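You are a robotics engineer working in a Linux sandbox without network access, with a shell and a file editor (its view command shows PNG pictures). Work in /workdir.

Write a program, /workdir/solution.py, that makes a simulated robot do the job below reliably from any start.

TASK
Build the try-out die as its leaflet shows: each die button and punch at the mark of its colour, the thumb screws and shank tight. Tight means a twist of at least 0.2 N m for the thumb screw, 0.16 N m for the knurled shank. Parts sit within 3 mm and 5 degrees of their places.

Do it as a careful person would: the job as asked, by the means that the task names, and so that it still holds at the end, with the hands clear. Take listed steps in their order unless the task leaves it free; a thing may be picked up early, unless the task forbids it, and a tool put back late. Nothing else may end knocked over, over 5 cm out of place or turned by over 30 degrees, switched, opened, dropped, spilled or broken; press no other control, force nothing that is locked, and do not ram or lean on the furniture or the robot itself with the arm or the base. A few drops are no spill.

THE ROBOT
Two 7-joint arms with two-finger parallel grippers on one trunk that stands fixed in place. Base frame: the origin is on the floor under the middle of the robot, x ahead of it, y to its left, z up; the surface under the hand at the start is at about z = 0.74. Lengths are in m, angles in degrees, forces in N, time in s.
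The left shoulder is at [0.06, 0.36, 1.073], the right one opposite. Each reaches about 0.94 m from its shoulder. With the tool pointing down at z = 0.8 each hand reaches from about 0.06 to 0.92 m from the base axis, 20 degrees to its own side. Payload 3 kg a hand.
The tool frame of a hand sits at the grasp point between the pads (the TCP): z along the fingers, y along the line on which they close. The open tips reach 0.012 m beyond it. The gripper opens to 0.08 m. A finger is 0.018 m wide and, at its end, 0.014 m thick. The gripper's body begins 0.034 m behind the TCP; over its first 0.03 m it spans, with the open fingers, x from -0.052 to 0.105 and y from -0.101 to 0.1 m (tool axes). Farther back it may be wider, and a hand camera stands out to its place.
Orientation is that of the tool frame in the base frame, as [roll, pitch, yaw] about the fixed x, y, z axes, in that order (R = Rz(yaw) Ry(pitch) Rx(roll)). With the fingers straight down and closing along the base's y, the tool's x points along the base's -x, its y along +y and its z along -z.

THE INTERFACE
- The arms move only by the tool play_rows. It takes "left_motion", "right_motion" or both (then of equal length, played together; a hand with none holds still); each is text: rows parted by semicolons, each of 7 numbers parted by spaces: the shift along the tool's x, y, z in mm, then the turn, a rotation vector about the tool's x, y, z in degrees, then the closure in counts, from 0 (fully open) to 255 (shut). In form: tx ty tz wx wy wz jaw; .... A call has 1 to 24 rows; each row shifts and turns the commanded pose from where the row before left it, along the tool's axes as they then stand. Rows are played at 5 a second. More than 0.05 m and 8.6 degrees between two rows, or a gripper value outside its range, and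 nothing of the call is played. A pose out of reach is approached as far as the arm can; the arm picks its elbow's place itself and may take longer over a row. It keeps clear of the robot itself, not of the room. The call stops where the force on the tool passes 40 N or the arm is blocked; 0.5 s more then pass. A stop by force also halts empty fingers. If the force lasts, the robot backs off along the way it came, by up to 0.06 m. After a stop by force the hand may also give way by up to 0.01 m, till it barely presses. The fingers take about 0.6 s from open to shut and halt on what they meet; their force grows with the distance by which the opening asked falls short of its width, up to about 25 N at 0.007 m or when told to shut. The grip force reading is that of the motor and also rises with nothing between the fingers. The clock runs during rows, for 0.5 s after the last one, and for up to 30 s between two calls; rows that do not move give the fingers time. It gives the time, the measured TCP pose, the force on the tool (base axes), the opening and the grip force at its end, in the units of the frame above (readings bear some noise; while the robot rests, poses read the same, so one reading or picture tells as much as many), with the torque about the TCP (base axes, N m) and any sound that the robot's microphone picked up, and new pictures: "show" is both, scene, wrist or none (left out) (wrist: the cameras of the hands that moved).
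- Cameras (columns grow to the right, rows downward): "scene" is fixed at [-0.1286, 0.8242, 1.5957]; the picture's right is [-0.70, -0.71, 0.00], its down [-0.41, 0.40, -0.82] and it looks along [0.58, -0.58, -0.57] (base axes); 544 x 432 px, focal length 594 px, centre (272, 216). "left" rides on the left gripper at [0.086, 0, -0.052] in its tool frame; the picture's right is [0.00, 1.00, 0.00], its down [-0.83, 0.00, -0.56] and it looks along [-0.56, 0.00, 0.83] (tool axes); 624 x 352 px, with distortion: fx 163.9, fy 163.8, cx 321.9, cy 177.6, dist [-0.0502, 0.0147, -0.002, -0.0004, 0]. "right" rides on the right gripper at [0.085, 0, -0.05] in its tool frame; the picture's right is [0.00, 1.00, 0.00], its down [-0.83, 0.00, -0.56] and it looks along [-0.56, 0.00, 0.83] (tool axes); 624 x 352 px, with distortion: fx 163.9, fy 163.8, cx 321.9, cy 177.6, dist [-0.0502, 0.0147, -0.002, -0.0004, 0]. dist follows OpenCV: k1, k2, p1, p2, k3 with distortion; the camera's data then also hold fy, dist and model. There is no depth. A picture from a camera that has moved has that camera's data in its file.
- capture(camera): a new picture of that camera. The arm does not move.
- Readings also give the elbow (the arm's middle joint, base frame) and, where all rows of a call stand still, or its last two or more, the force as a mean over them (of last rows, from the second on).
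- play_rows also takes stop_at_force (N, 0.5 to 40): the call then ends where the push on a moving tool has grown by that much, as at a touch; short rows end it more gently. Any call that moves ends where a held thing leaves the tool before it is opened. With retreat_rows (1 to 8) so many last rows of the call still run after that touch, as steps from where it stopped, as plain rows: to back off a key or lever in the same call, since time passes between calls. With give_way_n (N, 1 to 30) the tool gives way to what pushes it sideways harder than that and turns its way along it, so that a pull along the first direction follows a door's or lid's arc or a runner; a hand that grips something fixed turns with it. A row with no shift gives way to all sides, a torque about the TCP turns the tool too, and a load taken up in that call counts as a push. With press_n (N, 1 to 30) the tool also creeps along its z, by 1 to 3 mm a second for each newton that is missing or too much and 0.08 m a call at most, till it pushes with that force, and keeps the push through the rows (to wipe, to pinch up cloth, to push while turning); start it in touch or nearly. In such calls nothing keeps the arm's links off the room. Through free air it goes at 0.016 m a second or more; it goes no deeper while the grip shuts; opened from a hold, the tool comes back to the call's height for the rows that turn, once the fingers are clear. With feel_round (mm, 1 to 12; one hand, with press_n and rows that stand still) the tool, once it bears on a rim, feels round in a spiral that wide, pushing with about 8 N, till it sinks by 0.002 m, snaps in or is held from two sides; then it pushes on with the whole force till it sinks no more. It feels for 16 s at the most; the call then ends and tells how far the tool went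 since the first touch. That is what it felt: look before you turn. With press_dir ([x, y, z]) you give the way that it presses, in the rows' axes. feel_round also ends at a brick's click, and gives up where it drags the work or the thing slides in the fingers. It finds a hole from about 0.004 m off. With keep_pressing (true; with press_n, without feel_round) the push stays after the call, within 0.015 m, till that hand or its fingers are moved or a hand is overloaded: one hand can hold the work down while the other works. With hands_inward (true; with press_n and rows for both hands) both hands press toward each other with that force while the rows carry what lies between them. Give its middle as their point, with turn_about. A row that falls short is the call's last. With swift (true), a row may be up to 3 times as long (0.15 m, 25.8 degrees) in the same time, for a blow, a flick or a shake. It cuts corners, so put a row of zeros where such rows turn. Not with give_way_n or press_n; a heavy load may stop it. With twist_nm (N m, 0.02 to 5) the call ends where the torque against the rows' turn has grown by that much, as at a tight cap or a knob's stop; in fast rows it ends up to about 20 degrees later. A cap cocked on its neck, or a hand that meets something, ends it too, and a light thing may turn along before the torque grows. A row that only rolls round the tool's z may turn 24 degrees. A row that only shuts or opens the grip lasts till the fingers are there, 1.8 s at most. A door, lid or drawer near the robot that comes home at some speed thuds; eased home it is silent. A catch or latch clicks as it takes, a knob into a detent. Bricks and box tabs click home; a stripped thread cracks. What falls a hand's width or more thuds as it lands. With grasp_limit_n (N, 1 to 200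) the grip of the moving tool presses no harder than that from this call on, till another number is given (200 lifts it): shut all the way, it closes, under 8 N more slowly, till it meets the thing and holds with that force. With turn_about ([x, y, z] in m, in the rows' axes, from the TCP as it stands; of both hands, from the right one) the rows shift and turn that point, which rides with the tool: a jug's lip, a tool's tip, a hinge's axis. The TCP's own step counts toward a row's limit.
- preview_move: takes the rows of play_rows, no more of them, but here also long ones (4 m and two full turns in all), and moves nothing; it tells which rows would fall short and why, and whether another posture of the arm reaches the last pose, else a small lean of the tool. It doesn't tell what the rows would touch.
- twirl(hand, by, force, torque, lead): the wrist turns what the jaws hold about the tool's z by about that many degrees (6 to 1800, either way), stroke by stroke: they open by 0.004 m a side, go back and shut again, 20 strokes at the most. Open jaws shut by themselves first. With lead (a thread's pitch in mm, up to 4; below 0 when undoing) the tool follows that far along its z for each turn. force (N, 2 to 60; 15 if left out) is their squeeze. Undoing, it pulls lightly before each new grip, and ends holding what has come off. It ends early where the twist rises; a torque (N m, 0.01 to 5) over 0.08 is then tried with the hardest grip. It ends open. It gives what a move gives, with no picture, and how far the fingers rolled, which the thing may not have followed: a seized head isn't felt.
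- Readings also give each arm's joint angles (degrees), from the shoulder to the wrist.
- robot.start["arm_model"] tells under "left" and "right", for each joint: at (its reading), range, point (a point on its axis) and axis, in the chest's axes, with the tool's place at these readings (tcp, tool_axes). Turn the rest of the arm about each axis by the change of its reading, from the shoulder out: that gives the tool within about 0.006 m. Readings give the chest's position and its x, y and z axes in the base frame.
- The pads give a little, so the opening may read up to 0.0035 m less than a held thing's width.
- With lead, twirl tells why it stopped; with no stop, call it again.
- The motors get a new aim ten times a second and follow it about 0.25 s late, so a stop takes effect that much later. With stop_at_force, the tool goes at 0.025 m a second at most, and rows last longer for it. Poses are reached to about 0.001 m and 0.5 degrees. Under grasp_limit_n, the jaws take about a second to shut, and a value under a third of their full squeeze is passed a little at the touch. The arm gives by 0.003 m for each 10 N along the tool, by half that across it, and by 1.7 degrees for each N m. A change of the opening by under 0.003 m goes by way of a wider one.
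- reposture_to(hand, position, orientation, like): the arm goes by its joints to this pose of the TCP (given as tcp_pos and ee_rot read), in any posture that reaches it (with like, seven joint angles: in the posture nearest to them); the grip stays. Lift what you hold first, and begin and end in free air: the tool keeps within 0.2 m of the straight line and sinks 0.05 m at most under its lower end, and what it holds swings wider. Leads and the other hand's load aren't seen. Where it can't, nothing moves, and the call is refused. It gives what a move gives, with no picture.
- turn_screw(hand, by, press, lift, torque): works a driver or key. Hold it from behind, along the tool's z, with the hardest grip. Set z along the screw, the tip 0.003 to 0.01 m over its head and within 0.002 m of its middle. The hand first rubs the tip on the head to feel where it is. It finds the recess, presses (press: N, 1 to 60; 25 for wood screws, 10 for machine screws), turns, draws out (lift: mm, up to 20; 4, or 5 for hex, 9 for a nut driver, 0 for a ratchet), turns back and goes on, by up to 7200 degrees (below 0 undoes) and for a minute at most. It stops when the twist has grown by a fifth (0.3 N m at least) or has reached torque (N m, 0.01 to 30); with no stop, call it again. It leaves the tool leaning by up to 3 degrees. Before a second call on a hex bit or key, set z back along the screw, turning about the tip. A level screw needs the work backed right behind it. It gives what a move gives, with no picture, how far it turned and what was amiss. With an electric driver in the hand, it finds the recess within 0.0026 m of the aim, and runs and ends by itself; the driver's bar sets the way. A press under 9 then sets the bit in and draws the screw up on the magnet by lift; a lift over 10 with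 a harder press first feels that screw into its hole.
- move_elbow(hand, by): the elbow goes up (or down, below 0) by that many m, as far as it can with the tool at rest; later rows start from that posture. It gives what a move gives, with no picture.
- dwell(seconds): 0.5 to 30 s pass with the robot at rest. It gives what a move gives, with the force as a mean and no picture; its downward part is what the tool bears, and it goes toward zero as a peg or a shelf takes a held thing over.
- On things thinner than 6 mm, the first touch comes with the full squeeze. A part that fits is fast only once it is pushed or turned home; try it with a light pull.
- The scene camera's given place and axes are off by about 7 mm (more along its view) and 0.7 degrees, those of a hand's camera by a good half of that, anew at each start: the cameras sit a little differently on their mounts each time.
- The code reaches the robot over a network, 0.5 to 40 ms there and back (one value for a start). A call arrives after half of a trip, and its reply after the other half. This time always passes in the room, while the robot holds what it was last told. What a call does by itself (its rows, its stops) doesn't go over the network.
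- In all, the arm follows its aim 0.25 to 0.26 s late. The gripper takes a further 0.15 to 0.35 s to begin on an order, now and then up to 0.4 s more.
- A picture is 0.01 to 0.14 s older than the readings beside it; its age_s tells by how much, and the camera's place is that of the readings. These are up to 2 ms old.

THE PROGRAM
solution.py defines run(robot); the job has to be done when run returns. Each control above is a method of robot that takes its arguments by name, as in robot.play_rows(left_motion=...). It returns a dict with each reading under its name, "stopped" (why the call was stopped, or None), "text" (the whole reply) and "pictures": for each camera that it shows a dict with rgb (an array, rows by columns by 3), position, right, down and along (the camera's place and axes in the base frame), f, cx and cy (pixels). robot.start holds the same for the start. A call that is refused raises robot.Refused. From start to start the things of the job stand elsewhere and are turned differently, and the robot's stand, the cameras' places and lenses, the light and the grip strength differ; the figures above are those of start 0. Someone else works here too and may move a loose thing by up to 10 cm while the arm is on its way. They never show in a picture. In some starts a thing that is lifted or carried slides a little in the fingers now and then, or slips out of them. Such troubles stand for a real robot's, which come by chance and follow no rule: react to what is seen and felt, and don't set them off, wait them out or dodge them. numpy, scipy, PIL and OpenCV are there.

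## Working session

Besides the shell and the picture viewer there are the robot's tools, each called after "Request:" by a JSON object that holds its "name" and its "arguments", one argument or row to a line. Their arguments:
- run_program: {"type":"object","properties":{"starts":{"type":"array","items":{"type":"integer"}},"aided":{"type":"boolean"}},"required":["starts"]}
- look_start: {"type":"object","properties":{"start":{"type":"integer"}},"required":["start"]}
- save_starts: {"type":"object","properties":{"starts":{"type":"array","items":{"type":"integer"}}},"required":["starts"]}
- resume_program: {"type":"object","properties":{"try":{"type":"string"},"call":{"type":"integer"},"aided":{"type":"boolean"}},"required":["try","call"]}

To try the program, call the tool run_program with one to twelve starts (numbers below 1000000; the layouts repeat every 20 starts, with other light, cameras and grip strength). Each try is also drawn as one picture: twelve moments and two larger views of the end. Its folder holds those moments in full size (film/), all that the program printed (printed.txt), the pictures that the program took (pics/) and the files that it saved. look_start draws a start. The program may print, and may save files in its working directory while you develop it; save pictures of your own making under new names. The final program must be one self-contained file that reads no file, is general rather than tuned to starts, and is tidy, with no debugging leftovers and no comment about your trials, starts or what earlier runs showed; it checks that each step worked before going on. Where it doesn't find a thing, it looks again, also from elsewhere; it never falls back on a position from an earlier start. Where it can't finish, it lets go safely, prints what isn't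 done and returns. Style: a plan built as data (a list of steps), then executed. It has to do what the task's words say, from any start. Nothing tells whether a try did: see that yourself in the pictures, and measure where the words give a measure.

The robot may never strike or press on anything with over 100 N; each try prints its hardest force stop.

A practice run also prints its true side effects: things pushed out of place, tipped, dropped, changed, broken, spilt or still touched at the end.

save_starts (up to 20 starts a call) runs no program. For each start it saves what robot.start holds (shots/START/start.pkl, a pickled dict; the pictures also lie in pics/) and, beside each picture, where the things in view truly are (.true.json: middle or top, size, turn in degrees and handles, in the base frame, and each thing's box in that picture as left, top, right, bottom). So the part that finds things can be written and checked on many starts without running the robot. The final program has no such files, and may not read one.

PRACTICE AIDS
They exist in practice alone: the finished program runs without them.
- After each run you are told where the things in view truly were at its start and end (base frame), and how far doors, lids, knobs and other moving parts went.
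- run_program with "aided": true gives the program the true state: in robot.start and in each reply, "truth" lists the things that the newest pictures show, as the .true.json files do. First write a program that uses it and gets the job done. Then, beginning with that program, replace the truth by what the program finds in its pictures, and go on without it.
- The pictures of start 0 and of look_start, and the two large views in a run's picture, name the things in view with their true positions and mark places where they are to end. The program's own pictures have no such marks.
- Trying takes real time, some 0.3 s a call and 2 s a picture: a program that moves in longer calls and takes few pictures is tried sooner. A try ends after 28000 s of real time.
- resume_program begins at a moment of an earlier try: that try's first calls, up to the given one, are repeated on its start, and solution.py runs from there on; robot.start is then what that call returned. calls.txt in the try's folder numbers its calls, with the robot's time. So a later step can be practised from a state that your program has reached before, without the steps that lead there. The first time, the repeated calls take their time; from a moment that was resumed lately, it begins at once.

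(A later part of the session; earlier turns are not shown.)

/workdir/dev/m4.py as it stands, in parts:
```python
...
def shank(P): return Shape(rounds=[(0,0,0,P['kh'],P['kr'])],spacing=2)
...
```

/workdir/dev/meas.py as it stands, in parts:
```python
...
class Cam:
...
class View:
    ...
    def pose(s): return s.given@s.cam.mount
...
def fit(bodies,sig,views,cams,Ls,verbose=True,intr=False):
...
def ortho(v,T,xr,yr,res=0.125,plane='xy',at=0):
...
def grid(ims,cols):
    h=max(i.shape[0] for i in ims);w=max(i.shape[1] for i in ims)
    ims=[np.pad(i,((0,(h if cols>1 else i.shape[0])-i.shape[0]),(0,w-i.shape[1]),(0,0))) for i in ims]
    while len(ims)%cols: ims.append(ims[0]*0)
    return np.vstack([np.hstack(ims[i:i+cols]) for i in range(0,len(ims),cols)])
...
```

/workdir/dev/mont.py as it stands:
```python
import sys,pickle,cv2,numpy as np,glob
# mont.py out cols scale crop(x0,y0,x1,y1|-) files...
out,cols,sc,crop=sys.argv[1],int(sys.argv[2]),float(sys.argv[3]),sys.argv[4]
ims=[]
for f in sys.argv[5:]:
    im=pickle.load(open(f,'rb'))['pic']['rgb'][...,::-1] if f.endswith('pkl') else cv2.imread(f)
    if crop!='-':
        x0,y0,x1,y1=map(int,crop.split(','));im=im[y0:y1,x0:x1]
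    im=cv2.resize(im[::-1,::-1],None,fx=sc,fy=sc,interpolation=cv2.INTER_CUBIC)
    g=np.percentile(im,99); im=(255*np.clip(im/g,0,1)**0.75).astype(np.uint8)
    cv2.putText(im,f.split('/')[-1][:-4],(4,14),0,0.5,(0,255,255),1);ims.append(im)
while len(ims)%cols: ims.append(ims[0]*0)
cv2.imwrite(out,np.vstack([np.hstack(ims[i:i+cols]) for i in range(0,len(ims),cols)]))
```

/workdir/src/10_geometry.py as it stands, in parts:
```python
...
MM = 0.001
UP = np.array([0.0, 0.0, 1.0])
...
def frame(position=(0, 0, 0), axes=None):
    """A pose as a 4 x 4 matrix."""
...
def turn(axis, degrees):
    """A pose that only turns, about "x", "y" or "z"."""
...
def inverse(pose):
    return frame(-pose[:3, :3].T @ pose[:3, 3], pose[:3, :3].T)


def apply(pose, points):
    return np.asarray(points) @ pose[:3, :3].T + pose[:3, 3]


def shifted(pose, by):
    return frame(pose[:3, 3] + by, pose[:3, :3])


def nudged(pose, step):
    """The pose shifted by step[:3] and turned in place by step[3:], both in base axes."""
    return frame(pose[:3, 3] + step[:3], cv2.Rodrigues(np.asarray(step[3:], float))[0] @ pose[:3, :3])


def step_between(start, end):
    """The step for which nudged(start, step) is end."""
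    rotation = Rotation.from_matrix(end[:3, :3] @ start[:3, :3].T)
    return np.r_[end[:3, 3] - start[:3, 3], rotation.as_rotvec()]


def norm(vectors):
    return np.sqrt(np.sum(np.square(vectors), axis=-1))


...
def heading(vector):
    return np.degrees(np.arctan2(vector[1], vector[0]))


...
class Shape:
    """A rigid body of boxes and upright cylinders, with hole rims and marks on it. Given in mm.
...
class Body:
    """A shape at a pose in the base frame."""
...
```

View /workdir/view/a.png

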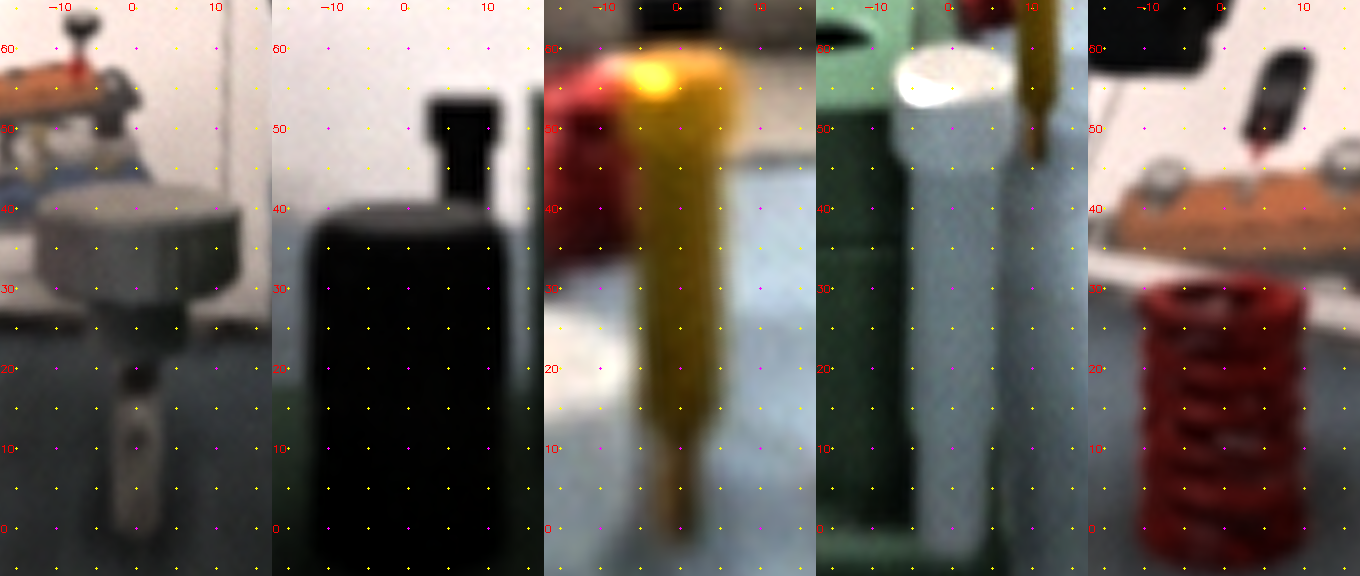

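```bash
cd /workdir
cat > dev/arm0.py <<'E'
import pickle, time
DOWN = turn("y", 180)
def rows_between(start, end, step, degrees):
    whole = step_between(start, end)
    count = int(np.ceil(max(norm(whole[:3]) / step, np.degrees(norm(whole[3:])) / degrees, 1e-9)))
    return [nudged(start, whole * (i + 1) / count) for i in range(count)]
class Arm:
    def __init__(s, robot, name):
        s.robot, s.name = robot, name; s.take(robot.start); s.aim = s.pose; s.jaw = 0 if s.width>0.075 else 255; s.n=0
    def take(s, r):
        n=s.name; s.reply=r
        s.pose = frame(r[n+'_tcp_pos'], Rotation.from_euler('xyz', r[n+'_ee_rot'], degrees=True).as_matrix())
        s.force=np.array(r[n+'_wrist_force']); s.torque=np.array(r[n+'_wrist_torque']); s.width=r[n+'_grip_width']; s.joints=r[n+'_joint angles']
        return r
    def play(s, poses, **kw):
        for i in range(0,len(poses),24):
            rows=[]
            for p in poses[i:i+24]:
                d=step_between(np.eye(4), inverse(s.aim)@p); s.aim=p
                rows.append(' '.join('%.3f'%x for x in np.r_[d[:3]*1000,np.degrees(d[3:])])+' %d'%s.jaw)
            r=s.take(s.robot.play_rows(**{s.name+'_motion':';'.join(rows)},**kw))
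            if r['stopped'] or 'press_n' in kw or 'give_way_n' in kw: s.aim=s.pose; break
        return r
    def move(s,*targets,step=0.04,degrees=8,**kw):
        poses=[s.aim]
        for t in targets: poses+=rows_between(poses[-1],t,step,degrees)
        return s.play(poses[1:],**kw)
    def grip(s,width,**kw):
        s.jaw=int(round(255*(1-width/0.08))); return s.play([s.aim],**kw)
    def err(s,t): return (step_between(t,s.pose)*np.r_[[1000]*3,[57.3]*3]).round(1)
    def say(s,tag,t=None):
        r=s.reply
        extra=[l for l in r['text'].split('\n') if not l.startswith(('t:','left_','right_','chest','left joints','right joints'))]
        print(tag,'t',r['t'],s.err(t) if t is not None else (s.pose[:3,3]*1000).round(1),'F',s.force,'T',s.torque,'w',s.width,r[s.name+'_grasp_force'],extra or '')
    def snap(s,name):
        s.take(s.robot.dwell(seconds=0.5)); r=s.robot.capture(camera=s.name)
        pickle.dump({'pic':r['pictures'][s.name],'truth':r.get('truth'),'read':{k:v for k,v in s.reply.items() if k not in('pictures','truth')}},open(name+'.pkl','wb'))
        return r.get('truth')
    def home_in(s,t,n=4,dz=0.002,gain=1.0,log=False):
        s.move(shifted(t,UP*dz*n))
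        out=[s.err(shifted(t,UP*dz*n))[:3]]
        for k in range(n,0,-1):
            d=step_between(s.pose,shifted(t,UP*dz*k))*gain; d[2]-=dz
            s.move(nudged(s.aim,d)); out.append(s.err(shifted(t,UP*dz*(k-1)))[:3])
        if log: print(*out,s.err(t)[3:],'aim-t',(step_between(t,s.aim)[:3]*1000).round(1))
def tool(x,y,z,yaw=0): return frame((x,y,z))@turn('z',yaw)@DOWN
E
cat > dev/e4.py <<'E'
def run(robot):
    L,R=Arm(robot,'left'),Arm(robot,'right')
    R.move(tool(.45,-.45,1.1))
    for gain in (1.0,0.7):
      for x,y,yaw in ((.55,-.1,0),(.6,.3,30),(.6,-.15,-60),(.75,.3,0),(.58,-.05,-90)):
        L.move(tool(x,y,.95,yaw)); L.home_in(tool(x,y,.9,yaw),n=5,gain=gain,log=True)
    def show(name,*keys):
        for t in L.snap(name):
            if any(k in t['name'] for k in keys): print('   ',t['name'],t['centre'],t['yaw'],t['tilt'])
    S=frame((.61305,-.1752,.74))@turn('z',69.05)
    # drag the shoe by a post
    p=apply(S,(.076,0,.085))
    L.move(tool(p[0],p[1],.92,-30)); L.grip(0.03); L.home_in(tool(*p,-30),n=2); L.grip(0); L.say('post')
    L.move(shifted(L.aim,(0,0.02,0)),step=0.004); L.say('drag'); show('drag1','shoe')
    L.move(shifted(L.aim,(-0.02,0.04,0)),step=0.004); L.say('drag'); show('drag2','shoe')
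    L.move(nudged(L.aim,np.r_[0,0,0,0,0,0.35]),degrees=3); L.say('turn'); show('drag3','shoe')
    L.move(shifted(L.aim,(0,0,0.006)),step=0.002); L.say('lift'); show('drag4','shoe'); L.say('lift')
    L.move(shifted(L.aim,(0,0,-0.006)),step=0.002)
    L.grip(0.04); L.move(shifted(L.aim,UP*0.1)); show('drag5','shoe')
E
cat src/10_geometry.py dev/arm0.py dev/e4.py > solution.py
```

```text
(no output)
```

Request:
{"name": "run_program", "arguments": {
  "starts": [0],
  "aided": true
}}

```text
start 0: the program ran to its end; ended at 101 s after 94 calls; force stops 0; side effects: none; picture: runs/005_start0/film.png
truly, at the start (base frame, m): die shoe middle [0.613, -0.175, 0.792], turned 69.0 degrees; gold die button middle [0.528, 0.245, 0.75], turned -138.0 degrees; gold punch middle [0.773, 0.246, 0.769], turned -100.0 degrees; black die button middle [0.57, 0.338, 0.762], turned -105.0 degrees; black punch middle [0.779, 0.194, 0.769], turned -143.0 degrees; silver die button middle [0.572, 0.263, 0.762], turned -90.0 degrees; silver punch middle [0.747, 0.357, 0.782], turned -30.0 degrees; brass collar middle [0.643, 0.227, 0.76], turned -167.0 degrees; die spring middle [0.668, 0.006, 0.755], turned 134.0 degrees; brass collar middle [0.609, 0.351, 0.76], turned 70.0 degrees; die spring middle [0.768, 0.145, 0.755], turned 83.0 degrees; guide plate middle [0.757, -0.443, 0.767], turned -90.0 degrees; punch plate middle [0.613, -0.442, 0.768], turned -90.0 degrees; top plate middle [0.685, -0.443, 0.775], turned -90.0 degrees; thumb screw middle [0.631, 0.148, 0.775], turned -90.0 degrees; thumb screw middle [0.671, 0.084, 0.761], turned -78.0 degrees
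truly, at the end (base frame, m): die shoe middle [0.611, -0.124, 0.792], turned 82.0 degrees; gold die button middle [0.528, 0.245, 0.75], turned -138.0 degrees; gold punch middle [0.773, 0.246, 0.769], turned -100.0 degrees; black die button middle [0.57, 0.338, 0.762], turned -105.0 degrees; black punch middle [0.779, 0.194, 0.769], turned -143.0 degrees; silver die button middle [0.572, 0.263, 0.762], turned -90.0 degrees; silver punch middle [0.747, 0.357, 0.782], turned -30.0 degrees; brass collar middle [0.643, 0.227, 0.76], turned -167.0 degrees; die spring middle [0.668, 0.006, 0.755], turned 134.0 degrees; brass collar middle [0.609, 0.351, 0.76], turned 70.0 degrees; die spring middle [0.768, 0.145, 0.755], turned 83.0 degrees; guide plate middle [0.757, -0.443, 0.767], turned -90.0 degrees; punch plate middle [0.613, -0.442, 0.768], turned -90.0 degrees; top plate middle [0.685, -0.443, 0.775], turned -90.0 degrees; thumb screw middle [0.631, 0.148, 0.775], turned -90.0 degrees; thumb screw middle [0.671, 0.084, 0.761], turned -78.0 degrees
[-0.3 -0.7  0.2] [ 0.3  0.2 -0.3] [ 0.5  0.  -0.8] [0.4 0.1 0.3] [0.7 0.2 0.1] [-1.   0.3  0.3] [ 0.  0. -0.] aim-t [-1.6  0.2  0.5]
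[1.9 0.2 1.1] [ 0.2  0.3 -0.5] [-0.5 -0.5  0.1] [-0.4  0.6 -0.1] [-0.3 -0.5 -0.2] [-0.4 -0.5 -0.6] [ 0.1 -0.2 -0. ] aim-t [-0.9 -0.1 -0.4]
[ 0.6 -1.7  4.2] [-0.3  0.9 -2.7] [ 0.5  0.  -1. ] [ 0.4 -0.2 -0.1] [-0.1  0.3  0.3] [-0.4  0.2 -1.1] [ 0.1  0.  -0.5] aim-t [-1.1  0.7 -0.7]
[ 1.3 -0.1 -0.2] [-0.2  0.   0.9] [-0.6  0.4 -0.2] [ 0.  -0.2 -0.4] [-0.4  0.6  0.1] [-0.4  0.3 -0.1] [ 0.2 -0.2 -0.1] aim-t [-0.1 -0.7 -0.2]
[-1.3  0.4 -2.3] [ 0.5 -0.8  0.6] [0.7 0.3 0.7] [ 0.1 -0.3 -0.5] [ 0.  -0.3  1.5] [ 0.7  0.6 -1.3] [-0.2  0.2  0.1] aim-t [-0.   0.7  0. ]
[-0.1 -1.   1. ] [-0.1  0.7 -0.5] [0.8 0.4 0. ] [ 0.3 -0.4 -0.4] [ 0.5  0.  -0.1] [-0.2  0.6 -0.5] [-0.1 -0.   0.1] aim-t [-1.   0.2  0. ]
[0.7 0.7 3. ] [-0.4 -0.3 -0.7] [-0.3 -0.4 -0.6] [ 0.3  0.5 -0.5] [ 0.1  0.4 -0.6] [ 0.9 -0.7  0.4] [-0.2 -0.1 -0.1] aim-t [-0.3 -0.6 -0.4]
[-0.9  0.3 -0.3] [ 0.3 -0.2  0.1] [ 0.2 -0.2 -0.1] [ 0.3 -0.4  0.5] [ 0.3  1.5 -0.1] [-0.5  0.6 -0.4] [-0.3 -0.2 -0. ] aim-t [-0.1 -0.7 -0.1]
[0.2 0.7 1.5] [-0.4  0.   0.1] [ 0.6 -0.6 -0.1] [-0.1 -0.1 -0.4] [ 0.2 -0.2  0.4] [-1.   0.1 -0.2] [-0.2 -0.3 -0.4] aim-t [-0.4  0.1 -1. ]
[ 0.1 -0.2 -1.4] [ 0.  -0.1 -0.4] [0.4 0.3 0.3] [ 0.5 -0.2  0.4] [ 0.3 -0.4  0.2] [ 0.1 -0.2  0. ] [ 0.5  0.  -0. ] aim-t [-0.9  0.4  0.6]
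post t 83.9 [ 639.8 -103.8  825.2] F [-1.1  0.7 -0.6] T [-0.1  -0.01 -0.01] w 0.012 25.1 
drag t 85.6 [636.6 -91.4 825.6] F [ -0.2 -14.4  -0.4] T [ 0.13 -0.01  0.14] w 0.012 24.9 
    die shoe [0.614, -0.164, 0.792] 72.0 0
drag t 89.5 [619.1 -51.  825.8] F [  2.1 -13.4   0.1] T [ 0.08 -0.08  0.08] w 0.0121 24.6 
    die shoe [0.611, -0.127, 0.792] 82.0 0
turn t 92.4 [617.  -50.2 825.8] F [-3.4 -9.5  1. ] T [ 0.12  0.01 -0.18] w 0.0121 24.9 
    die shoe [0.611, -0.126, 0.792] 82.0 0
lift t 94.8 [616.8 -48.9 825.9] F [ -2.1 -12.   -6.9] T [ 0.29  0.02 -0.08] w 0.0121 24.5 
    die shoe [0.611, -0.124, 0.792] 82.0 0
lift t 95.8 [616.8 -48.  826.1] F [-1.4 -9.6 -7.8] T [ 0.19  0.12 -0.04] w 0.0121 24.9 
    die shoe [0.611, -0.124, 0.792] 82.0 0
```

```bash
cd /workdir; cat > dev/m5.py <<'E'
exec(open('/workdir/dev/meas.py').read())
c=Cam();c.mount=nudged(np.eye(4),np.r_[1.85e-3,-.55e-3,-12.4e-3,np.radians([-.47,-.11,-.55])])
def L(f):
    r=pickle.load(open(f,'rb'))['read'];return View(f,c,'right'),frame(r['left_tcp_pos'],Rotation.from_euler('xyz',r['left_ee_rot'],degrees=True).as_matrix())
v0,T0=L('runs/003_start0/hand0.pkl');v5,T5=L('runs/003_start0/hand6.pkl')
cv2.imwrite('view/a.png',grid([ortho(v0,T0,(-70,125),(-150,20),0.25,'xz'),ortho(v5,T5,(-120,120),(-150,20),0.25,'yz',at=-9)],2))
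E
python3 dev/m5.py
```

```text
(no output)
```

View /workdir/view/a.png

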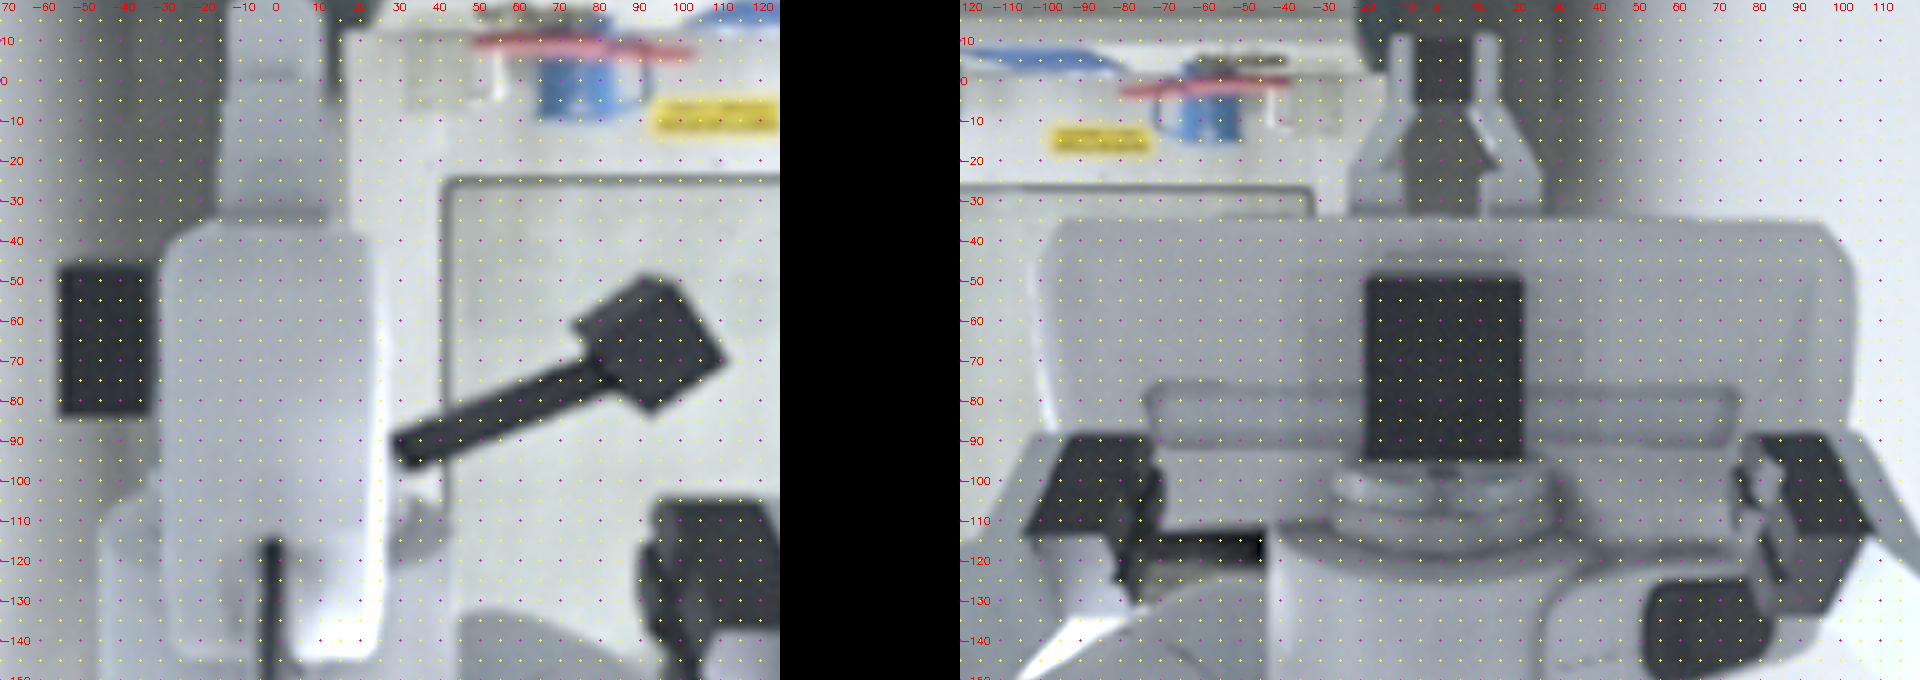

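```bash
cd /workdir; cat > dev/exp_common.py <<'E'
GAMMA=2.2
def mk(v):
    c=Cam();c.mount=nudged(np.eye(4),np.r_[np.array(v[:3])*1e-3,np.radians(v[3:])]);return c
CAMS={'left':mk([-2.6,2.27,5.12,-.32,-.16,-.29]),'right':mk([1.85,-.55,-12.48,-.47,-.11,-.58])}
SHOE=Shape(boxes=[(-100,100,-40,40,0,22)],rounds=[(k*76,0,22,102.5,6) for k in(-1,1)],rims=[(k*25,0,22,8.9) for k in(-1,0,1)],marks=[(k*25-6,k*25+6,-33,-27,22.1,22.1) for k in(-1,0,1)])
class X:
    def __init__(s,robot):
        s.robot=robot; s.L,s.R=Arm(robot,'left'),Arm(robot,'right'); s.n=0; s.S=None
    def show(s,A,*keys,shoe=False):
        name='q%02d'%s.n; s.n+=1; tr=A.snap(name)
        if shoe:
            t=[t for t in tr if t['name']=='die shoe'][0]
            b=Body(SHOE,frame((*t['centre'][:2],.74))@turn('z',t['yaw']))
            fit([b],[[1,1,1e-6,1e-6,1e-6,1]],[View(name+'.pkl',CAMS[A.name],A.name)],[],[2,1.5,1,1],False); s.S=b.pose
            print('    shoe',t['centre'],t['yaw'],(b.pose[:2,3]*1000).round(2),heading(b.pose[:,0]).round(2))
        for t in tr:
            if any(k in t['name'] for k in keys) and norm(np.array(t['centre'])-A.pose[:3,3])<0.15: print('   ',name,t['name'],'in shoe',(apply(inverse(s.S),t['centre'])*1000).round(1),'in tool',(apply(inverse(A.pose),t['centre'])*1000).round(1),t['yaw'],t['tilt'])
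    def at(s,x,z,yaw,y=0): return s.S@frame((x*MM,y*MM,z*MM))@turn('z',yaw)@DOWN
    def pick(s,A,x,y,z,yaw,w,high=0.9):
        A.jaw=int(255*(1-w/.08)); A.move(shifted(A.aim,UP*(high-A.aim[2,3])),tool(x,y,high,yaw)); A.home_in(tool(x,y,z+0.012,yaw),n=1); A.home_in(tool(x,y,z,yaw),n=1); A.grip(0); A.say('grip',tool(x,y,z,yaw)); A.move(tool(x,y,high,yaw),step=0.02)
E
cat > dev/e5.py <<'E'
def run(robot):
    x=X(robot);L,R=x.L,x.R
    R.move(tool(.45,-.45,1.1))
    S=frame((.61305,-.1752,.74))@turn('z',69.05)
    p=apply(S,(.076,0,.085))
    L.move(tool(p[0],p[1],.92,-30)); L.grip(0.03); L.home_in(tool(*p,-30),n=1); L.grip(0)
    L.move(tool(.585,-.02,p[2],-30),step=0.006); L.say('drag'); L.move(nudged(L.aim,step_between(L.aim,L.pose)*0.7)); L.say('relax')
    L.grip(0.04); L.move(shifted(L.aim,UP*0.07)); L.move(tool(.59,-.1,.9,0)); x.show(L,shoe=True)
    x.pick(L,.528,.245,.763,0,.03)
    Y=-60-90+30
    L.move(x.at(-25,160,Y)); L.move(x.at(-25,55,Y)); x.show(L,'gold die',shoe=True)
    for off,mode in ((0,'stop'),(1,'stop'),(2,'stop'),(2,'give'),(2,'press'),(3,'feel')):
        t=x.at(-25,22+23+1.5,Y,off); t0=x.at(-25,45,Y)
        L.home_in(t,n=2); L.say('over %s %s'%(off,mode),t0)
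        if mode=='stop': L.move(shifted(L.aim,-UP*0.014),step=0.002,stop_at_force=5)
        if mode=='give': L.move(shifted(L.aim,-UP*0.014),step=0.002,stop_at_force=8,give_way_n=1)
        if mode=='press': L.play([L.aim]*10,press_n=6,give_way_n=1)
        if mode=='feel': L.play([L.aim]*3,press_n=8,feel_round=4)
        L.say('   in',t0); x.show(L,'gold die')
        if mode!='feel': L.move(shifted(L.aim,UP*0.012))
    L.grip(0.024); L.move(x.at(-25,70,Y)); x.show(L,'gold die',shoe=True)
E
cat > dev/mk.sh <<'E'
(cat src/10_geometry.py; tail -n +2 dev/meas.py; cat dev/arm0.py dev/exp_common.py $1) > solution.py
E
sh dev/mk.sh dev/e5.py
```

```text
(no output)
```

Request:
{"name": "run_program", "arguments": {
  "starts": [0],
  "aided": true
}}

```text
start 0: the program ran to its end; ended at 75 s after 69 calls; force stops 0; side effects: none; picture: runs/006_start0/film.png
truly, at the start (base frame, m): die shoe middle [0.613, -0.175, 0.792], turned 69.0 degrees; gold die button middle [0.528, 0.245, 0.75], turned -138.0 degrees; gold punch middle [0.773, 0.246, 0.769], turned -100.0 degrees; black die button middle [0.57, 0.338, 0.762], turned -105.0 degrees; black punch middle [0.779, 0.194, 0.769], turned -143.0 degrees; silver die button middle [0.572, 0.263, 0.762], turned -90.0 degrees; silver punch middle [0.747, 0.357, 0.782], turned -30.0 degrees; brass collar middle [0.643, 0.227, 0.76], turned -167.0 degrees; die spring middle [0.668, 0.006, 0.755], turned 134.0 degrees; brass collar middle [0.609, 0.351, 0.76], turned 70.0 degrees; die spring middle [0.768, 0.145, 0.755], turned 83.0 degrees; guide plate middle [0.757, -0.443, 0.767], turned -90.0 degrees; punch plate middle [0.613, -0.442, 0.768], turned -90.0 degrees; top plate middle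 [0.685, -0.443, 0.775], turned -90.0 degrees; thumb screw middle [0.631, 0.148, 0.775], turned -90.0 degrees; thumb screw middle [0.671, 0.084, 0.761], turned -78.0 degrees
truly, at the end (base frame, m): die shoe middle [0.59, -0.102, 0.792], turned 93.0 degrees; gold die button middle [0.591, -0.126, 0.764], turned -167.0 degrees; gold punch middle [0.773, 0.246, 0.769], turned -100.0 degrees; black die button middle [0.57, 0.338, 0.762], turned -105.0 degrees; black punch middle [0.779, 0.194, 0.769], turned -143.0 degrees; silver die button middle [0.572, 0.263, 0.762], turned -90.0 degrees; silver punch middle [0.747, 0.357, 0.782], turned -30.0 degrees; brass collar middle [0.643, 0.227, 0.76], turned -167.0 degrees; die spring middle [0.668, 0.006, 0.755], turned 134.0 degrees; brass collar middle [0.609, 0.351, 0.76], turned 70.0 degrees; die spring middle [0.768, 0.145, 0.755], turned 83.0 degrees; guide plate middle [0.757, -0.443, 0.767], turned -90.0 degrees; punch plate middle [0.613, -0.442, 0.768], turned -90.0 degrees; top plate middle [0.685, -0.443, 0.775], turned -90.0 degrees; thumb screw middle [0.631, 0.148, 0.775], turned -90.0 degrees; thumb screw middle [0.671, 0.084, 0.761], turned -78.0 degrees
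 the tool changed by as much as was asked; the commanded pose now lies on the row's line, as far along as the tool got"]
    q02 gold die button in shoe [-25.   -0.6  30. ] in tool [ 0.3 -0.  13.7] -165.0 0
over 1 stop t 40.7 [-0.8  0.5  0.8 -0.2  0.1  0.1] F [ 0.  -0.2 -0.4] T [-0.02  0.01 -0.03] w 0.015 25.5 
   in t 42.8 [-0.4 -0.  -7.7 -0.1 -0.   0.1] F [ 0.4 -0.2 -0.2] T [-0.02  0.01  0.04] w 0.015 25.0 ["stopped in row 8 (left hand): the force on the tool changed by as much as was asked; the commanded pose now lies on the row's line, as far along as the tool got"]
    q03 gold die button in shoe [-24.9   0.4  24. ] in tool [ 0.1  0.2 13.3] -165.0 0
over 2 stop t 47.4 [-2.2  0.1  1.5  0.1 -0.4 -0.5] F [ 0.8  0.2 -0.1] T [-0.01 -0.01 -0.05] w 0.015 24.7 
   in t 49.5 [-0.5  0.5 -7.6 -0.  -0.5 -0.4] F [ 2.6 -3.2  0.2] T [-0.06 -0.02  0.  ] w 0.015 24.8 ["stopped in row 8 (left hand): the force on the tool changed by as much as was asked; the commanded pose now lies on the row's line, as far along as the tool got"]
    q04 gold die button in shoe [-24.9   0.4  24. ] in tool [-0.2 -0.3 13.4] -166.0 0
over 2 give t 54.1 [-2.2 -0.2  1.8 -0.2  0.   0. ] F [ 0.1 -0.2 -0.2] T [ 0.01 -0.04  0.05] w 0.015 25.0 
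   in t 56.4 [-0.1 -0.3 -7.6  0.1  0.2  0.1] F [-0.1  0.8  0.6] T [0.03 0.02 0.02] w 0.0149 24.6 ["stopped in row 8 (left hand): the force on the tool changed by as much as was asked; the commanded pose now lies on the row's line, as far along as the tool got"]
    q05 gold die button in shoe [-24.9   0.4  24. ] in tool [ 0.4  0.1 13.4] -165.0 0
over 2 press t 60.2 [-2.2 -0.1  1.7 -0.3 -0.1  0.1] F [-0.8 -0.2 -0.7] T [0.01 0.02 0.02] w 0.0147 25.3 
   in t 62.7 [-0.2 -0.2 -8.  -0.1 -0.3 -0.2] F [0.8 1.7 5.5] T [ 0.06 -0.05  0.03] w 0.0149 25.1 
    q06 gold die button in shoe [-24.9   0.4  24. ] in tool [ 0.4  0.2 13. ] -166.0 0
over 3 feel t 66.6 [-3.2 -0.6  1.8 -0.  -0.1 -0.3] F [ 0.2 -0.5  0.8] T [-0.03 -0.02 -0.04] w 0.0147 25.0 
   in t 71.2 [-0.1  0.8 -8.3 -0.1 -0.2 -0.2] F [-0.1 -0.5  1.3] T [ 0.01  0.01 -0.01] w 0.0147 25.0 ['the left tool went since the first touch: [0.002, 0.0022, -0.0084]', 'stopped in row 3 (left hand): it sank and bears again, or is held from two sides; the commanded pose is now the measured one']
    q07 gold die button in shoe [-23.9   0.3  24. ] in tool [ 0.5  0.2 12.7] -167.0 0
    shoe [0.59, -0.102, 0.792] 93.0 [ 590.04 -102.06] 93.02
    q08 gold die button in shoe [-24.    0.3  24. ] in tool [ 0.2  0.3 45.8] -167.0 0
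```

```bash
cd /workdir; head -n 12 runs/006_start0/printed.txt; tail -n 2 runs/006_start0/calls.txt
```

```text
drag t 13.6 [583.7 -24.  824.2] F [  1.8 -11.1  -2.9] T [ 0.17  0.09 -0.03] w 0.0121 25.7 
relax t 14.3 [583.7 -24.  824.3] F [ 1.5 -4.7  0.5] T [ 0.03  0.11 -0.18] w 0.0121 24.9 
    shoe [0.59, -0.102, 0.792] 93.0 [ 590.05 -101.64] 92.89
grip t 26.4 [ 0.   0.2  0.3 -0.  -0.2  0. ] F [-0.1  0.3  0.5] T [ 0.04 -0.02  0.  ] w 0.015 24.8 
    shoe [0.59, -0.102, 0.792] 93.0 [ 590.04 -102.1 ] 93.09
    q01 gold die button in shoe [-25.9   1.4  42. ] in tool [-0.2  0.4 13.3] -165.0 0
over 0 stop t 35.3 [-0.4 -0.1  1.7 -0.2  0.  -0.3] F [-0.2 -0.2 -0.4] T [-0.01 -0.03 -0.04] w 0.015 24.9 
   in t 36.9 [ 0.8 -0.  -1.4 -0.2  0.1 -0.4] F [ 0.2 -0.2 -0.3] T [-0.02  0.    0.05] w 0.015 25.0 ["stopped in row 5 (left hand): the force on the tool changed by as much as was asked; the commanded pose now lies on the row's line, as far along as the tool got"]
    q02 gold die button in shoe [-25.   -0.6  30. ] in tool [ 0.3 -0.  13.7] -165.0 0
over 1 stop t 40.7 [-0.8  0.5  0.8 -0.2  0.1  0.1] F [ 0.  -0.2 -0.4] T [-0.02  0.01 -0.03] w 0.015 25.5 
   in t 42.8 [-0.4 -0.  -7.7 -0.1 -0.   0.1] F [ 0.4 -0.2 -0.2] T [-0.02  0.01  0.04] w 0.015 25.0 ["stopped in row 8 (left hand): the force on the tool changed by as much as was asked; the commanded pose now lies on the row's line, as far along as the tool got"]
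    q03 gold die button in shoe [-24.9   0.4  24. ] in tool [ 0.1  0.2 13.3] -165.0 0
68 75.1 s dwell
69 75.1 s capture
```

```bash
cd /workdir; sed -i "s/,extra or '')/,[e.split('; the commanded')[0][:150] for e in extra] or '')/" dev/arm0.py
cat >> dev/exp_common.py <<'E'
    def put(s,A,t,entry,w,key,rows=8,high=0.92,n=8,slide=0):
        A.move(shifted(t,UP*(high-t[2,3]))); A.home_in(shifted(t,UP*(entry+1.5)*MM),n=2); A.say('over',t)
        A.play([A.aim]*rows,press_n=n,give_way_n=1); A.say('  in',t)
        if slide: A.move(shifted(A.aim,UP*(t[2,3]-A.aim[2,3])),step=0.004,give_way_n=1,stop_at_force=10); A.say('  slid',t)
        A.grip(w); A.say('  open',t); A.move(shifted(A.aim,UP*(high-A.aim[2,3])),step=0.015); s.show(A,key)
E
cat > dev/e6.py <<'E'
def run(robot):
    x=X(robot);L,R=x.L,x.R; L.jaw=170
    x.show(L,shoe=True); Y=-120
    x.pick(L,.5702,.3382,.775,-20,.03); x.put(L,x.at(0,37,Y),8,.024,'black die')
    x.pick(L,.5721,.2635,.775,-20,.03); x.put(L,x.at(25,37,Y),8,.024,'silver die')
    x.pick(L,.6426,.2274,.752+16,-20,.036); x.put(L,x.at(-76,104-28,-90),28+16,.032,'collar',slide=1,rows=4)
    x.pick(L,.609,.351,.752+16,-20,.036); x.put(L,x.at(76,104-28,-90),28+16,.032,'collar',slide=1,rows=4)
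    L.move(tool(.55,.3,.95))
    x.pick(R,.7575,-.4428,.762+12,-90,.056)
    x.show(R,'guide')
    R.move(tool(.6,-.3,.92,0)); R.move(x.at(0,135,0)); x.show(R,'guide',shoe=True)
    x.put(R,x.at(0,38+12+8,0),104-38-8,.05,'guide',slide=1,rows=5,high=0.88)
E
sh dev/mk.sh dev/e6.py
```

```text
(no output)
```

Request:
{"name": "resume_program", "arguments": {
  "try": "006_start0",
  "call": 69,
  "aided": true
}}

```text
start 0: the program ran to its end; ended at 324 s after 213 calls; force stops 6, the hardest at 44 N; side effects: none; picture: runs/007_start0/film.png
truly, at the start (base frame, m): die shoe middle [0.613, -0.175, 0.792], turned 69.0 degrees; gold die button middle [0.528, 0.245, 0.75], turned -138.0 degrees; gold punch middle [0.773, 0.246, 0.769], turned -100.0 degrees; black die button middle [0.57, 0.338, 0.762], turned -105.0 degrees; black punch middle [0.779, 0.194, 0.769], turned -143.0 degrees; silver die button middle [0.572, 0.263, 0.762], turned -90.0 degrees; silver punch middle [0.747, 0.357, 0.782], turned -30.0 degrees; brass collar middle [0.643, 0.227, 0.76], turned -167.0 degrees; die spring middle [0.668, 0.006, 0.755], turned 134.0 degrees; brass collar middle [0.609, 0.351, 0.76], turned 70.0 degrees; die spring middle [0.768, 0.145, 0.755], turned 83.0 degrees; guide plate middle [0.757, -0.443, 0.767], turned -90.0 degrees; punch plate middle [0.613, -0.442, 0.768], turned -90.0 degrees; top plate middle [0.685, -0.443, 0.775], turned -90.0 degrees; thumb screw middle [0.631, 0.148, 0.775], turned -90.0 degrees; thumb screw middle [0.671, 0.084, 0.761], turned -78.0 degrees
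truly, at the end (base frame, m): die shoe middle [0.59, -0.102, 0.792], turned 93.0 degrees; gold die button middle [0.592, -0.127, 0.764], turned -166.0 degrees; gold punch middle [0.773, 0.246, 0.769], turned -100.0 degrees; black die button middle [0.588, -0.1, 0.767], turned -118.0 degrees; black punch middle [0.779, 0.194, 0.769], turned -143.0 degrees; silver die button middle [0.593, -0.077, 0.767], turned -94.0 degrees; silver punch middle [0.743, 0.387, 0.746], turned 1.0 degrees; brass collar middle [0.647, 0.22, 0.76], turned -165.0 degrees; die spring middle [0.668, 0.006, 0.755], turned 134.0 degrees; brass collar middle [0.609, 0.344, 0.76], turned 72.0 degrees; die spring middle [0.772, 0.145, 0.755], turned 83.0 degrees; guide plate middle [0.755, -0.441, 0.767], turned -90.0 degrees; punch plate middle [0.613, -0.442, 0.768], turned -90.0 degrees; top plate middle [0.685, -0.443, 0.775], turned -90.0 degrees; thumb screw middle [0.637, 0.141, 0.775], turned 21.0 degrees; thumb screw middle [0.671, 0.084, 0.761], turned -78.0 degrees
 8.70000e+00 -1.53549e+04  7.00000e-01 -5.00000e-01
  0.00000e+00] F [0.  0.  0.5] T [-0.02 -0.01 -0.01] w 0.0 19.6 ['stops so far: 1, the hardest at 40 N']
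over t 186.9 [ 0.5  0.1 46.   0.4  0.2 -0.3] F [-0.1 -0.2 -0.2] T [-0.07 -0.01  0.01] w 0.0001 0.1 ['stops so far: 2, the hardest at 40 N']
  in t 188.2 [ 0.3 -0.  40.2  0.2  0.1 -0.2] F [-2.4  2.8  8. ] T [0.04 0.03 0.  ] w 0.0001 0.0 ['stops so far: 2, the hardest at 40 N']
  slid t 189.2 [ 0.3 -0.  40.2  0.1  0.  -0.2] F [-1.   1.   1.4] T [0.04 0.02 0.  ] w 0.0001 0.2 ['stops so far: 2, the hardest at 40 N', 'stopped in row 3 (left hand): the force on the tool changed by as much as was asked']
  open t 190.3 [ 0.3 -0.  40.1  0.1  0.  -0.2] F [-0.4 -0.6  0.7] T [ 0.   -0.02 -0.02] w 0.032 0.1 ['stops so far: 2, the hardest at 40 N']
grip t 245.9 [-1.87000e+01 -3.00000e+00 -1.53176e+04 -1.00000e-01 -3.00000e-01
 -2.00000e-01] F [-0.7 -0.3 -0.1] T [-0.02  0.01 -0.03] w 0.0 19.5 ['stops so far: 3, the hardest at 44 N']
over t 258.8 [ 0.7 -0.1 46.1  0.2  0.   0. ] F [0.1 0.2 1. ] T [-0.04  0.   -0.04] w 0.0 0.0 ['stops so far: 4, the hardest at 44 N']
  in t 260.1 [ 0.6 -0.5 40.3  0.1 -0.1  0. ] F [0.  0.3 6.2] T [ 0.03 -0.04 -0.01] w 0.0 0.0 ['stops so far: 4, the hardest at 44 N']
  slid t 261.1 [ 0.5 -0.4 40.5  0.  -0.2  0. ] F [-0.2 -0.2 -0.3] T [ 0.01  0.05 -0.03] w 0.0 0.0 ['stops so far: 4, the hardest at 44 N', 'stopped in row 3 (left hand): the force on the tool changed by as much as was asked']
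  open t 262.4 [ 0.4 -0.4 40.2  0.1 -0.2  0. ] F [ 0.4 -0.3  0.1] T [-0.01  0.02  0.  ] w 0.0321 0.1 ['stops so far: 4, the hardest at 44 N']
grip t 298.2 [-2.2600e+01 -2.4000e+00 -1.1479e+04 -0.0000e+00 -1.3000e+00 -3.0000e-01] F [-0.7  0.1 -1.1] T [ 0.02 -0.02 -0.01] w 0.0 19.4 ['stops so far: 5, the hardest at 44 N']
    q05 guide plate in shoe [-347.4 -146.4   27. ] in tool [ 3.8  0.6 17.5] -90.0 0
    shoe [0.59, -0.102, 0.792] 93.0 [ 590.72 -101.48] 92.69
over t 315.4 [ 0.2  0.7 59.1 -0.1  0.2 -0.2] F [-0.4  0.3  0. ] T [0.01 0.05 0.01] w 0.0 0.1 ['stops so far: 6, the hardest at 44 N']
  in t 316.9 [-0.   0.6 42.  -0.1  0.2 -0.2] F [ 0.  -0.1  0.6] T [ 0.01 -0.02 -0.02] w 0.0 0.2 ['stops so far: 6, the hardest at 44 N']
  slid t 319.6 [ 0.4  0.2  0.9 -0.   0.2 -0.2] F [ 1.1 -0.2 -0.4] T [-0.01  0.02  0.05] w 0.0 0.1 ['stops so far: 6, the hardest at 44 N']
  open t 321.0 [ 0.3  0.3  0.8 -0.1  0.2 -0.2] F [-0.6 -0.1 -0.1] T [-0.01 -0.03 -0.02] w 0.0496 0.0 ['stops so far: 6, the hardest at 44 N']
```

```bash
cd /workdir; head -n 22 runs/007_start0/printed.txt; tail -n 1 runs/007_start0/calls.txt; python3 dev/mont.py view/a.png 3 1.6 130,0,510,300 runs/006_start0/q01.pkl runs/007_start0/q0[2567].pkl runs/006_start0/q06.pkl
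```

```text
    shoe [0.59, -0.102, 0.792] 93.0 [ 590.22 -101.98] 93.08
grip t 85.5 [-0.8 -0.2 -0.8 -0.2  0.1 -0. ] F [-0.2 -0.1  0.2] T [0.   0.02 0.  ] w 0.0147 25.5 
over t 93.1 [ 0.4  0.6  9.  -0.4  0.2  0.4] F [-0.3  1.4  1.3] T [0.   0.01 0.  ] w 0.0147 24.9 
  in t 95.2 [ 0.4  0.6  8.8 -0.8  0.   0.3] F [-0.3 -0.7  7.3] T [-0.11  0.01  0.01] w 0.0147 25.2 
  open t 96.7 [ 0.4  0.6  8.8 -0.8  0.   0.3] F [ 0.1  0.  -0.5] T [ 0.    0.03 -0.03] w 0.0248 0.1 
    q01 black die button in shoe [ 2.1  2.1 27. ] in tool [  2.9   1.1 149.4] -118.0 47
grip t 108.6 [ 0.3 -0.4  0.4 -0.1  0.3  0.1] F [-0.6  1.3 -0.4] T [0.02 0.02 0.01] w 0.0149 24.7 
over t 115.6 [ 0.7 -0.6 13.9 -0.4 -0.  -0.1] F [-4.4  5.6 23.6] T [-0.4   0.09 -0.11] w 0.0148 25.2 
  in t 117.7 [-0.3 -1.1 14.8  1.6 -0.   0.2] F [-0.6  0.3 10.1] T [-0.19 -0.02 -0.09] w 0.0149 25.1 
  open t 119.7 [-0.4 -0.8 15.8  1.5  0.   0.2] F [-0.3  0.   0.7] T [-0.01 -0.01  0.03] w 0.0236 0.1 
    q02 silver die button in shoe [24.8 -4.1 27. ] in tool [ -7.6  -0.4 148.9] -94.0 49
grip t 173.8 [-2.12000e+01  8.70000e+00 -1.53549e+04  7.00000e-01 -5.00000e-01
  0.00000e+00] F [0.  0.  0.5] T [-0.02 -0.01 -0.01] w 0.0 19.6 ['stops so far: 1, the hardest at 40 N']
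over t 186.9 [ 0.5  0.1 46.   0.4  0.2 -0.3] F [-0.1 -0.2 -0.2] T [-0.07 -0.01  0.01] w 0.0001 0.1 ['stops so far: 2, the hardest at 40 N']
  in t 188.2 [ 0.3 -0.  40.2  0.2  0.1 -0.2] F [-2.4  2.8  8. ] T [0.04 0.03 0.  ] w 0.0001 0.0 ['stops so far: 2, the hardest at 40 N']
  slid t 189.2 [ 0.3 -0.  40.2  0.1  0.  -0.2] F [-1.   1.   1.4] T [0.04 0.02 0.  ] w 0.0001 0.2 ['stops so far: 2, the hardest at 40 N', 'stopped in row 3 (left hand): the force on the tool changed by as much as was asked']
  open t 190.3 [ 0.3 -0.  40.1  0.1  0.  -0.2] F [-0.4 -0.6  0.7] T [ 0.   -0.02 -0.02] w 0.032 0.1 ['stops so far: 2, the hardest at 40 N']
grip t 245.9 [-1.87000e+01 -3.00000e+00 -1.53176e+04 -1.00000e-01 -3.00000e-01
 -2.00000e-01] F [-0.7 -0.3 -0.1] T [-0.02  0.01 -0.03] w 0.0 19.5 ['stops so far: 3, the hardest at 44 N']
over t 258.8 [ 0.7 -0.1 46.1  0.2  0.   0. ] F [0.1 0.2 1. ] T [-0.04  0.   -0.04] w 0.0 0.0 ['stops so far: 4, the hardest at 44 N']
  in t 260.1 [ 0.6 -0.5 40.3  0.1 -0.1  0. ] F [0.  0.3 6.2] T [ 0.03 -0.04 -0.01] w 0.0 0.0 ['stops so far: 4, the hardest at 44 N']
  slid t 261.1 [ 0.5 -0.4 40.5  0.  -0.2  0. ] F [-0.2 -0.2 -0.3] T [ 0.01  0.05 -0.03] w 0.0 0.0 ['stops so far: 4, the hardest at 44 N', 'stopped in row 3 (left hand): the force on the tool changed by as much as was asked']
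282 323.7 s capture
```

View /workdir/view/a.png

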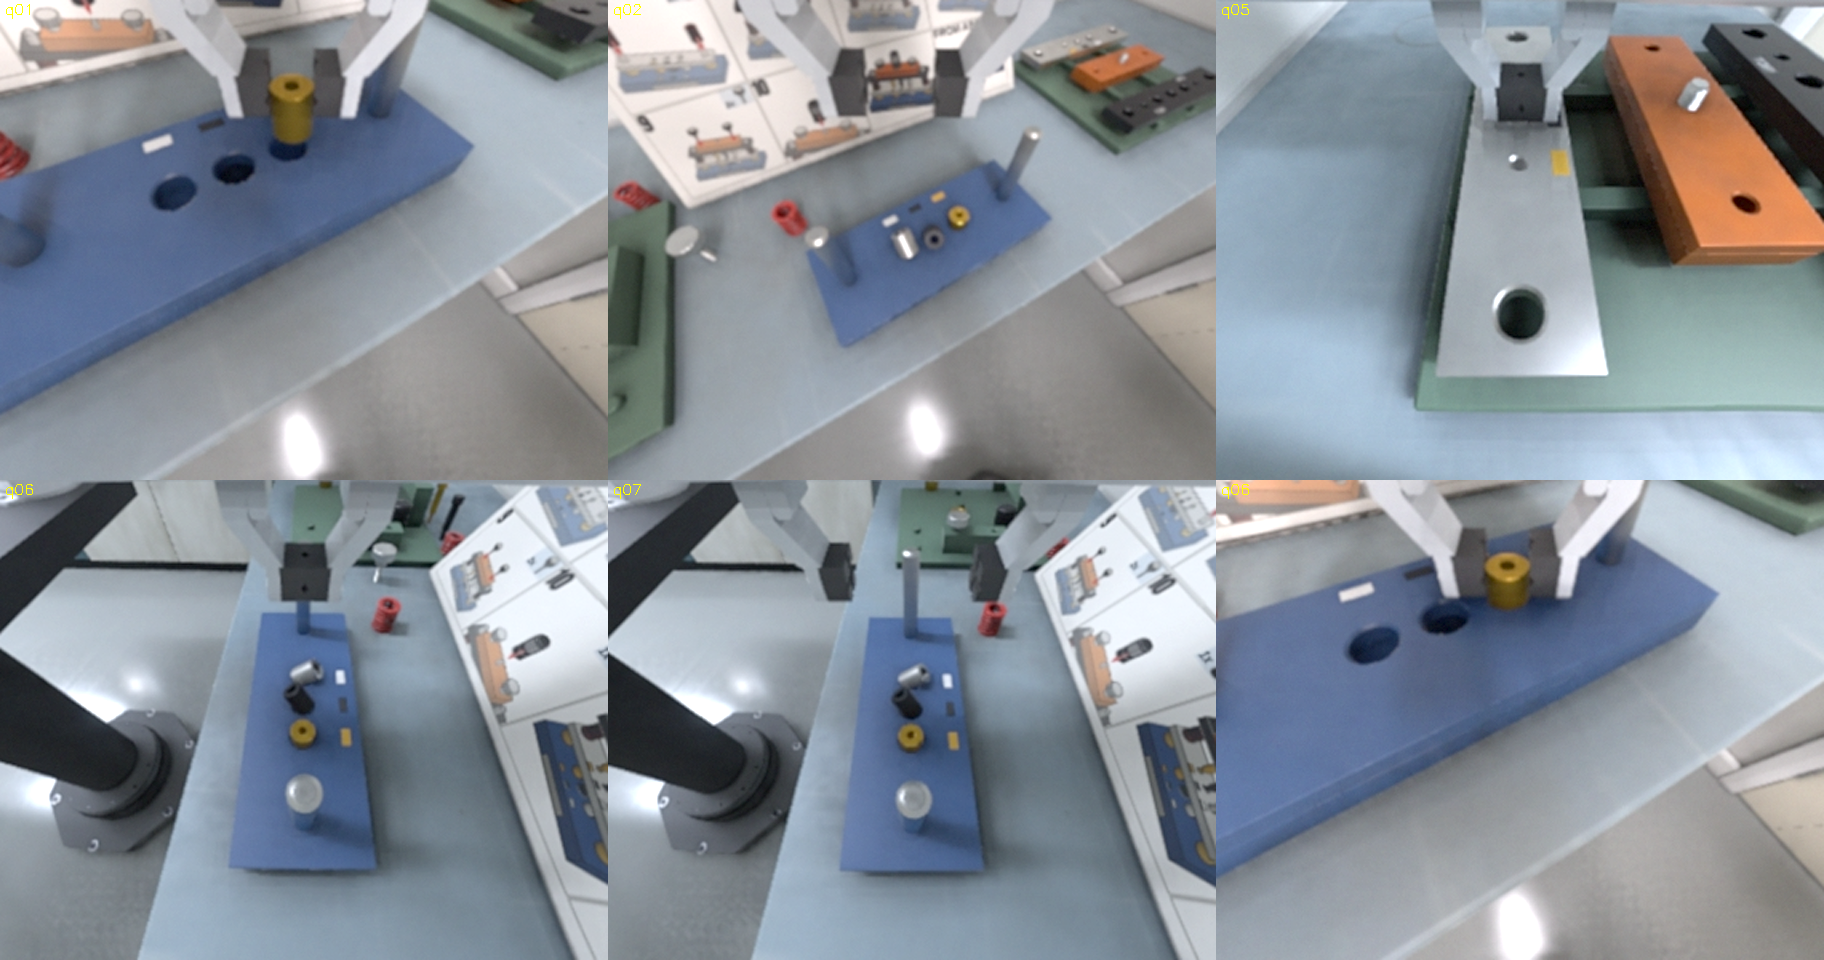

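```bash
cd /workdir; sed -i 's/Y=-120/Y=-153/; s/.752+16/.768/g; s/.762+12/.774/' dev/e6.py; sh dev/mk.sh dev/e6.py
```

```text
(no output)
```

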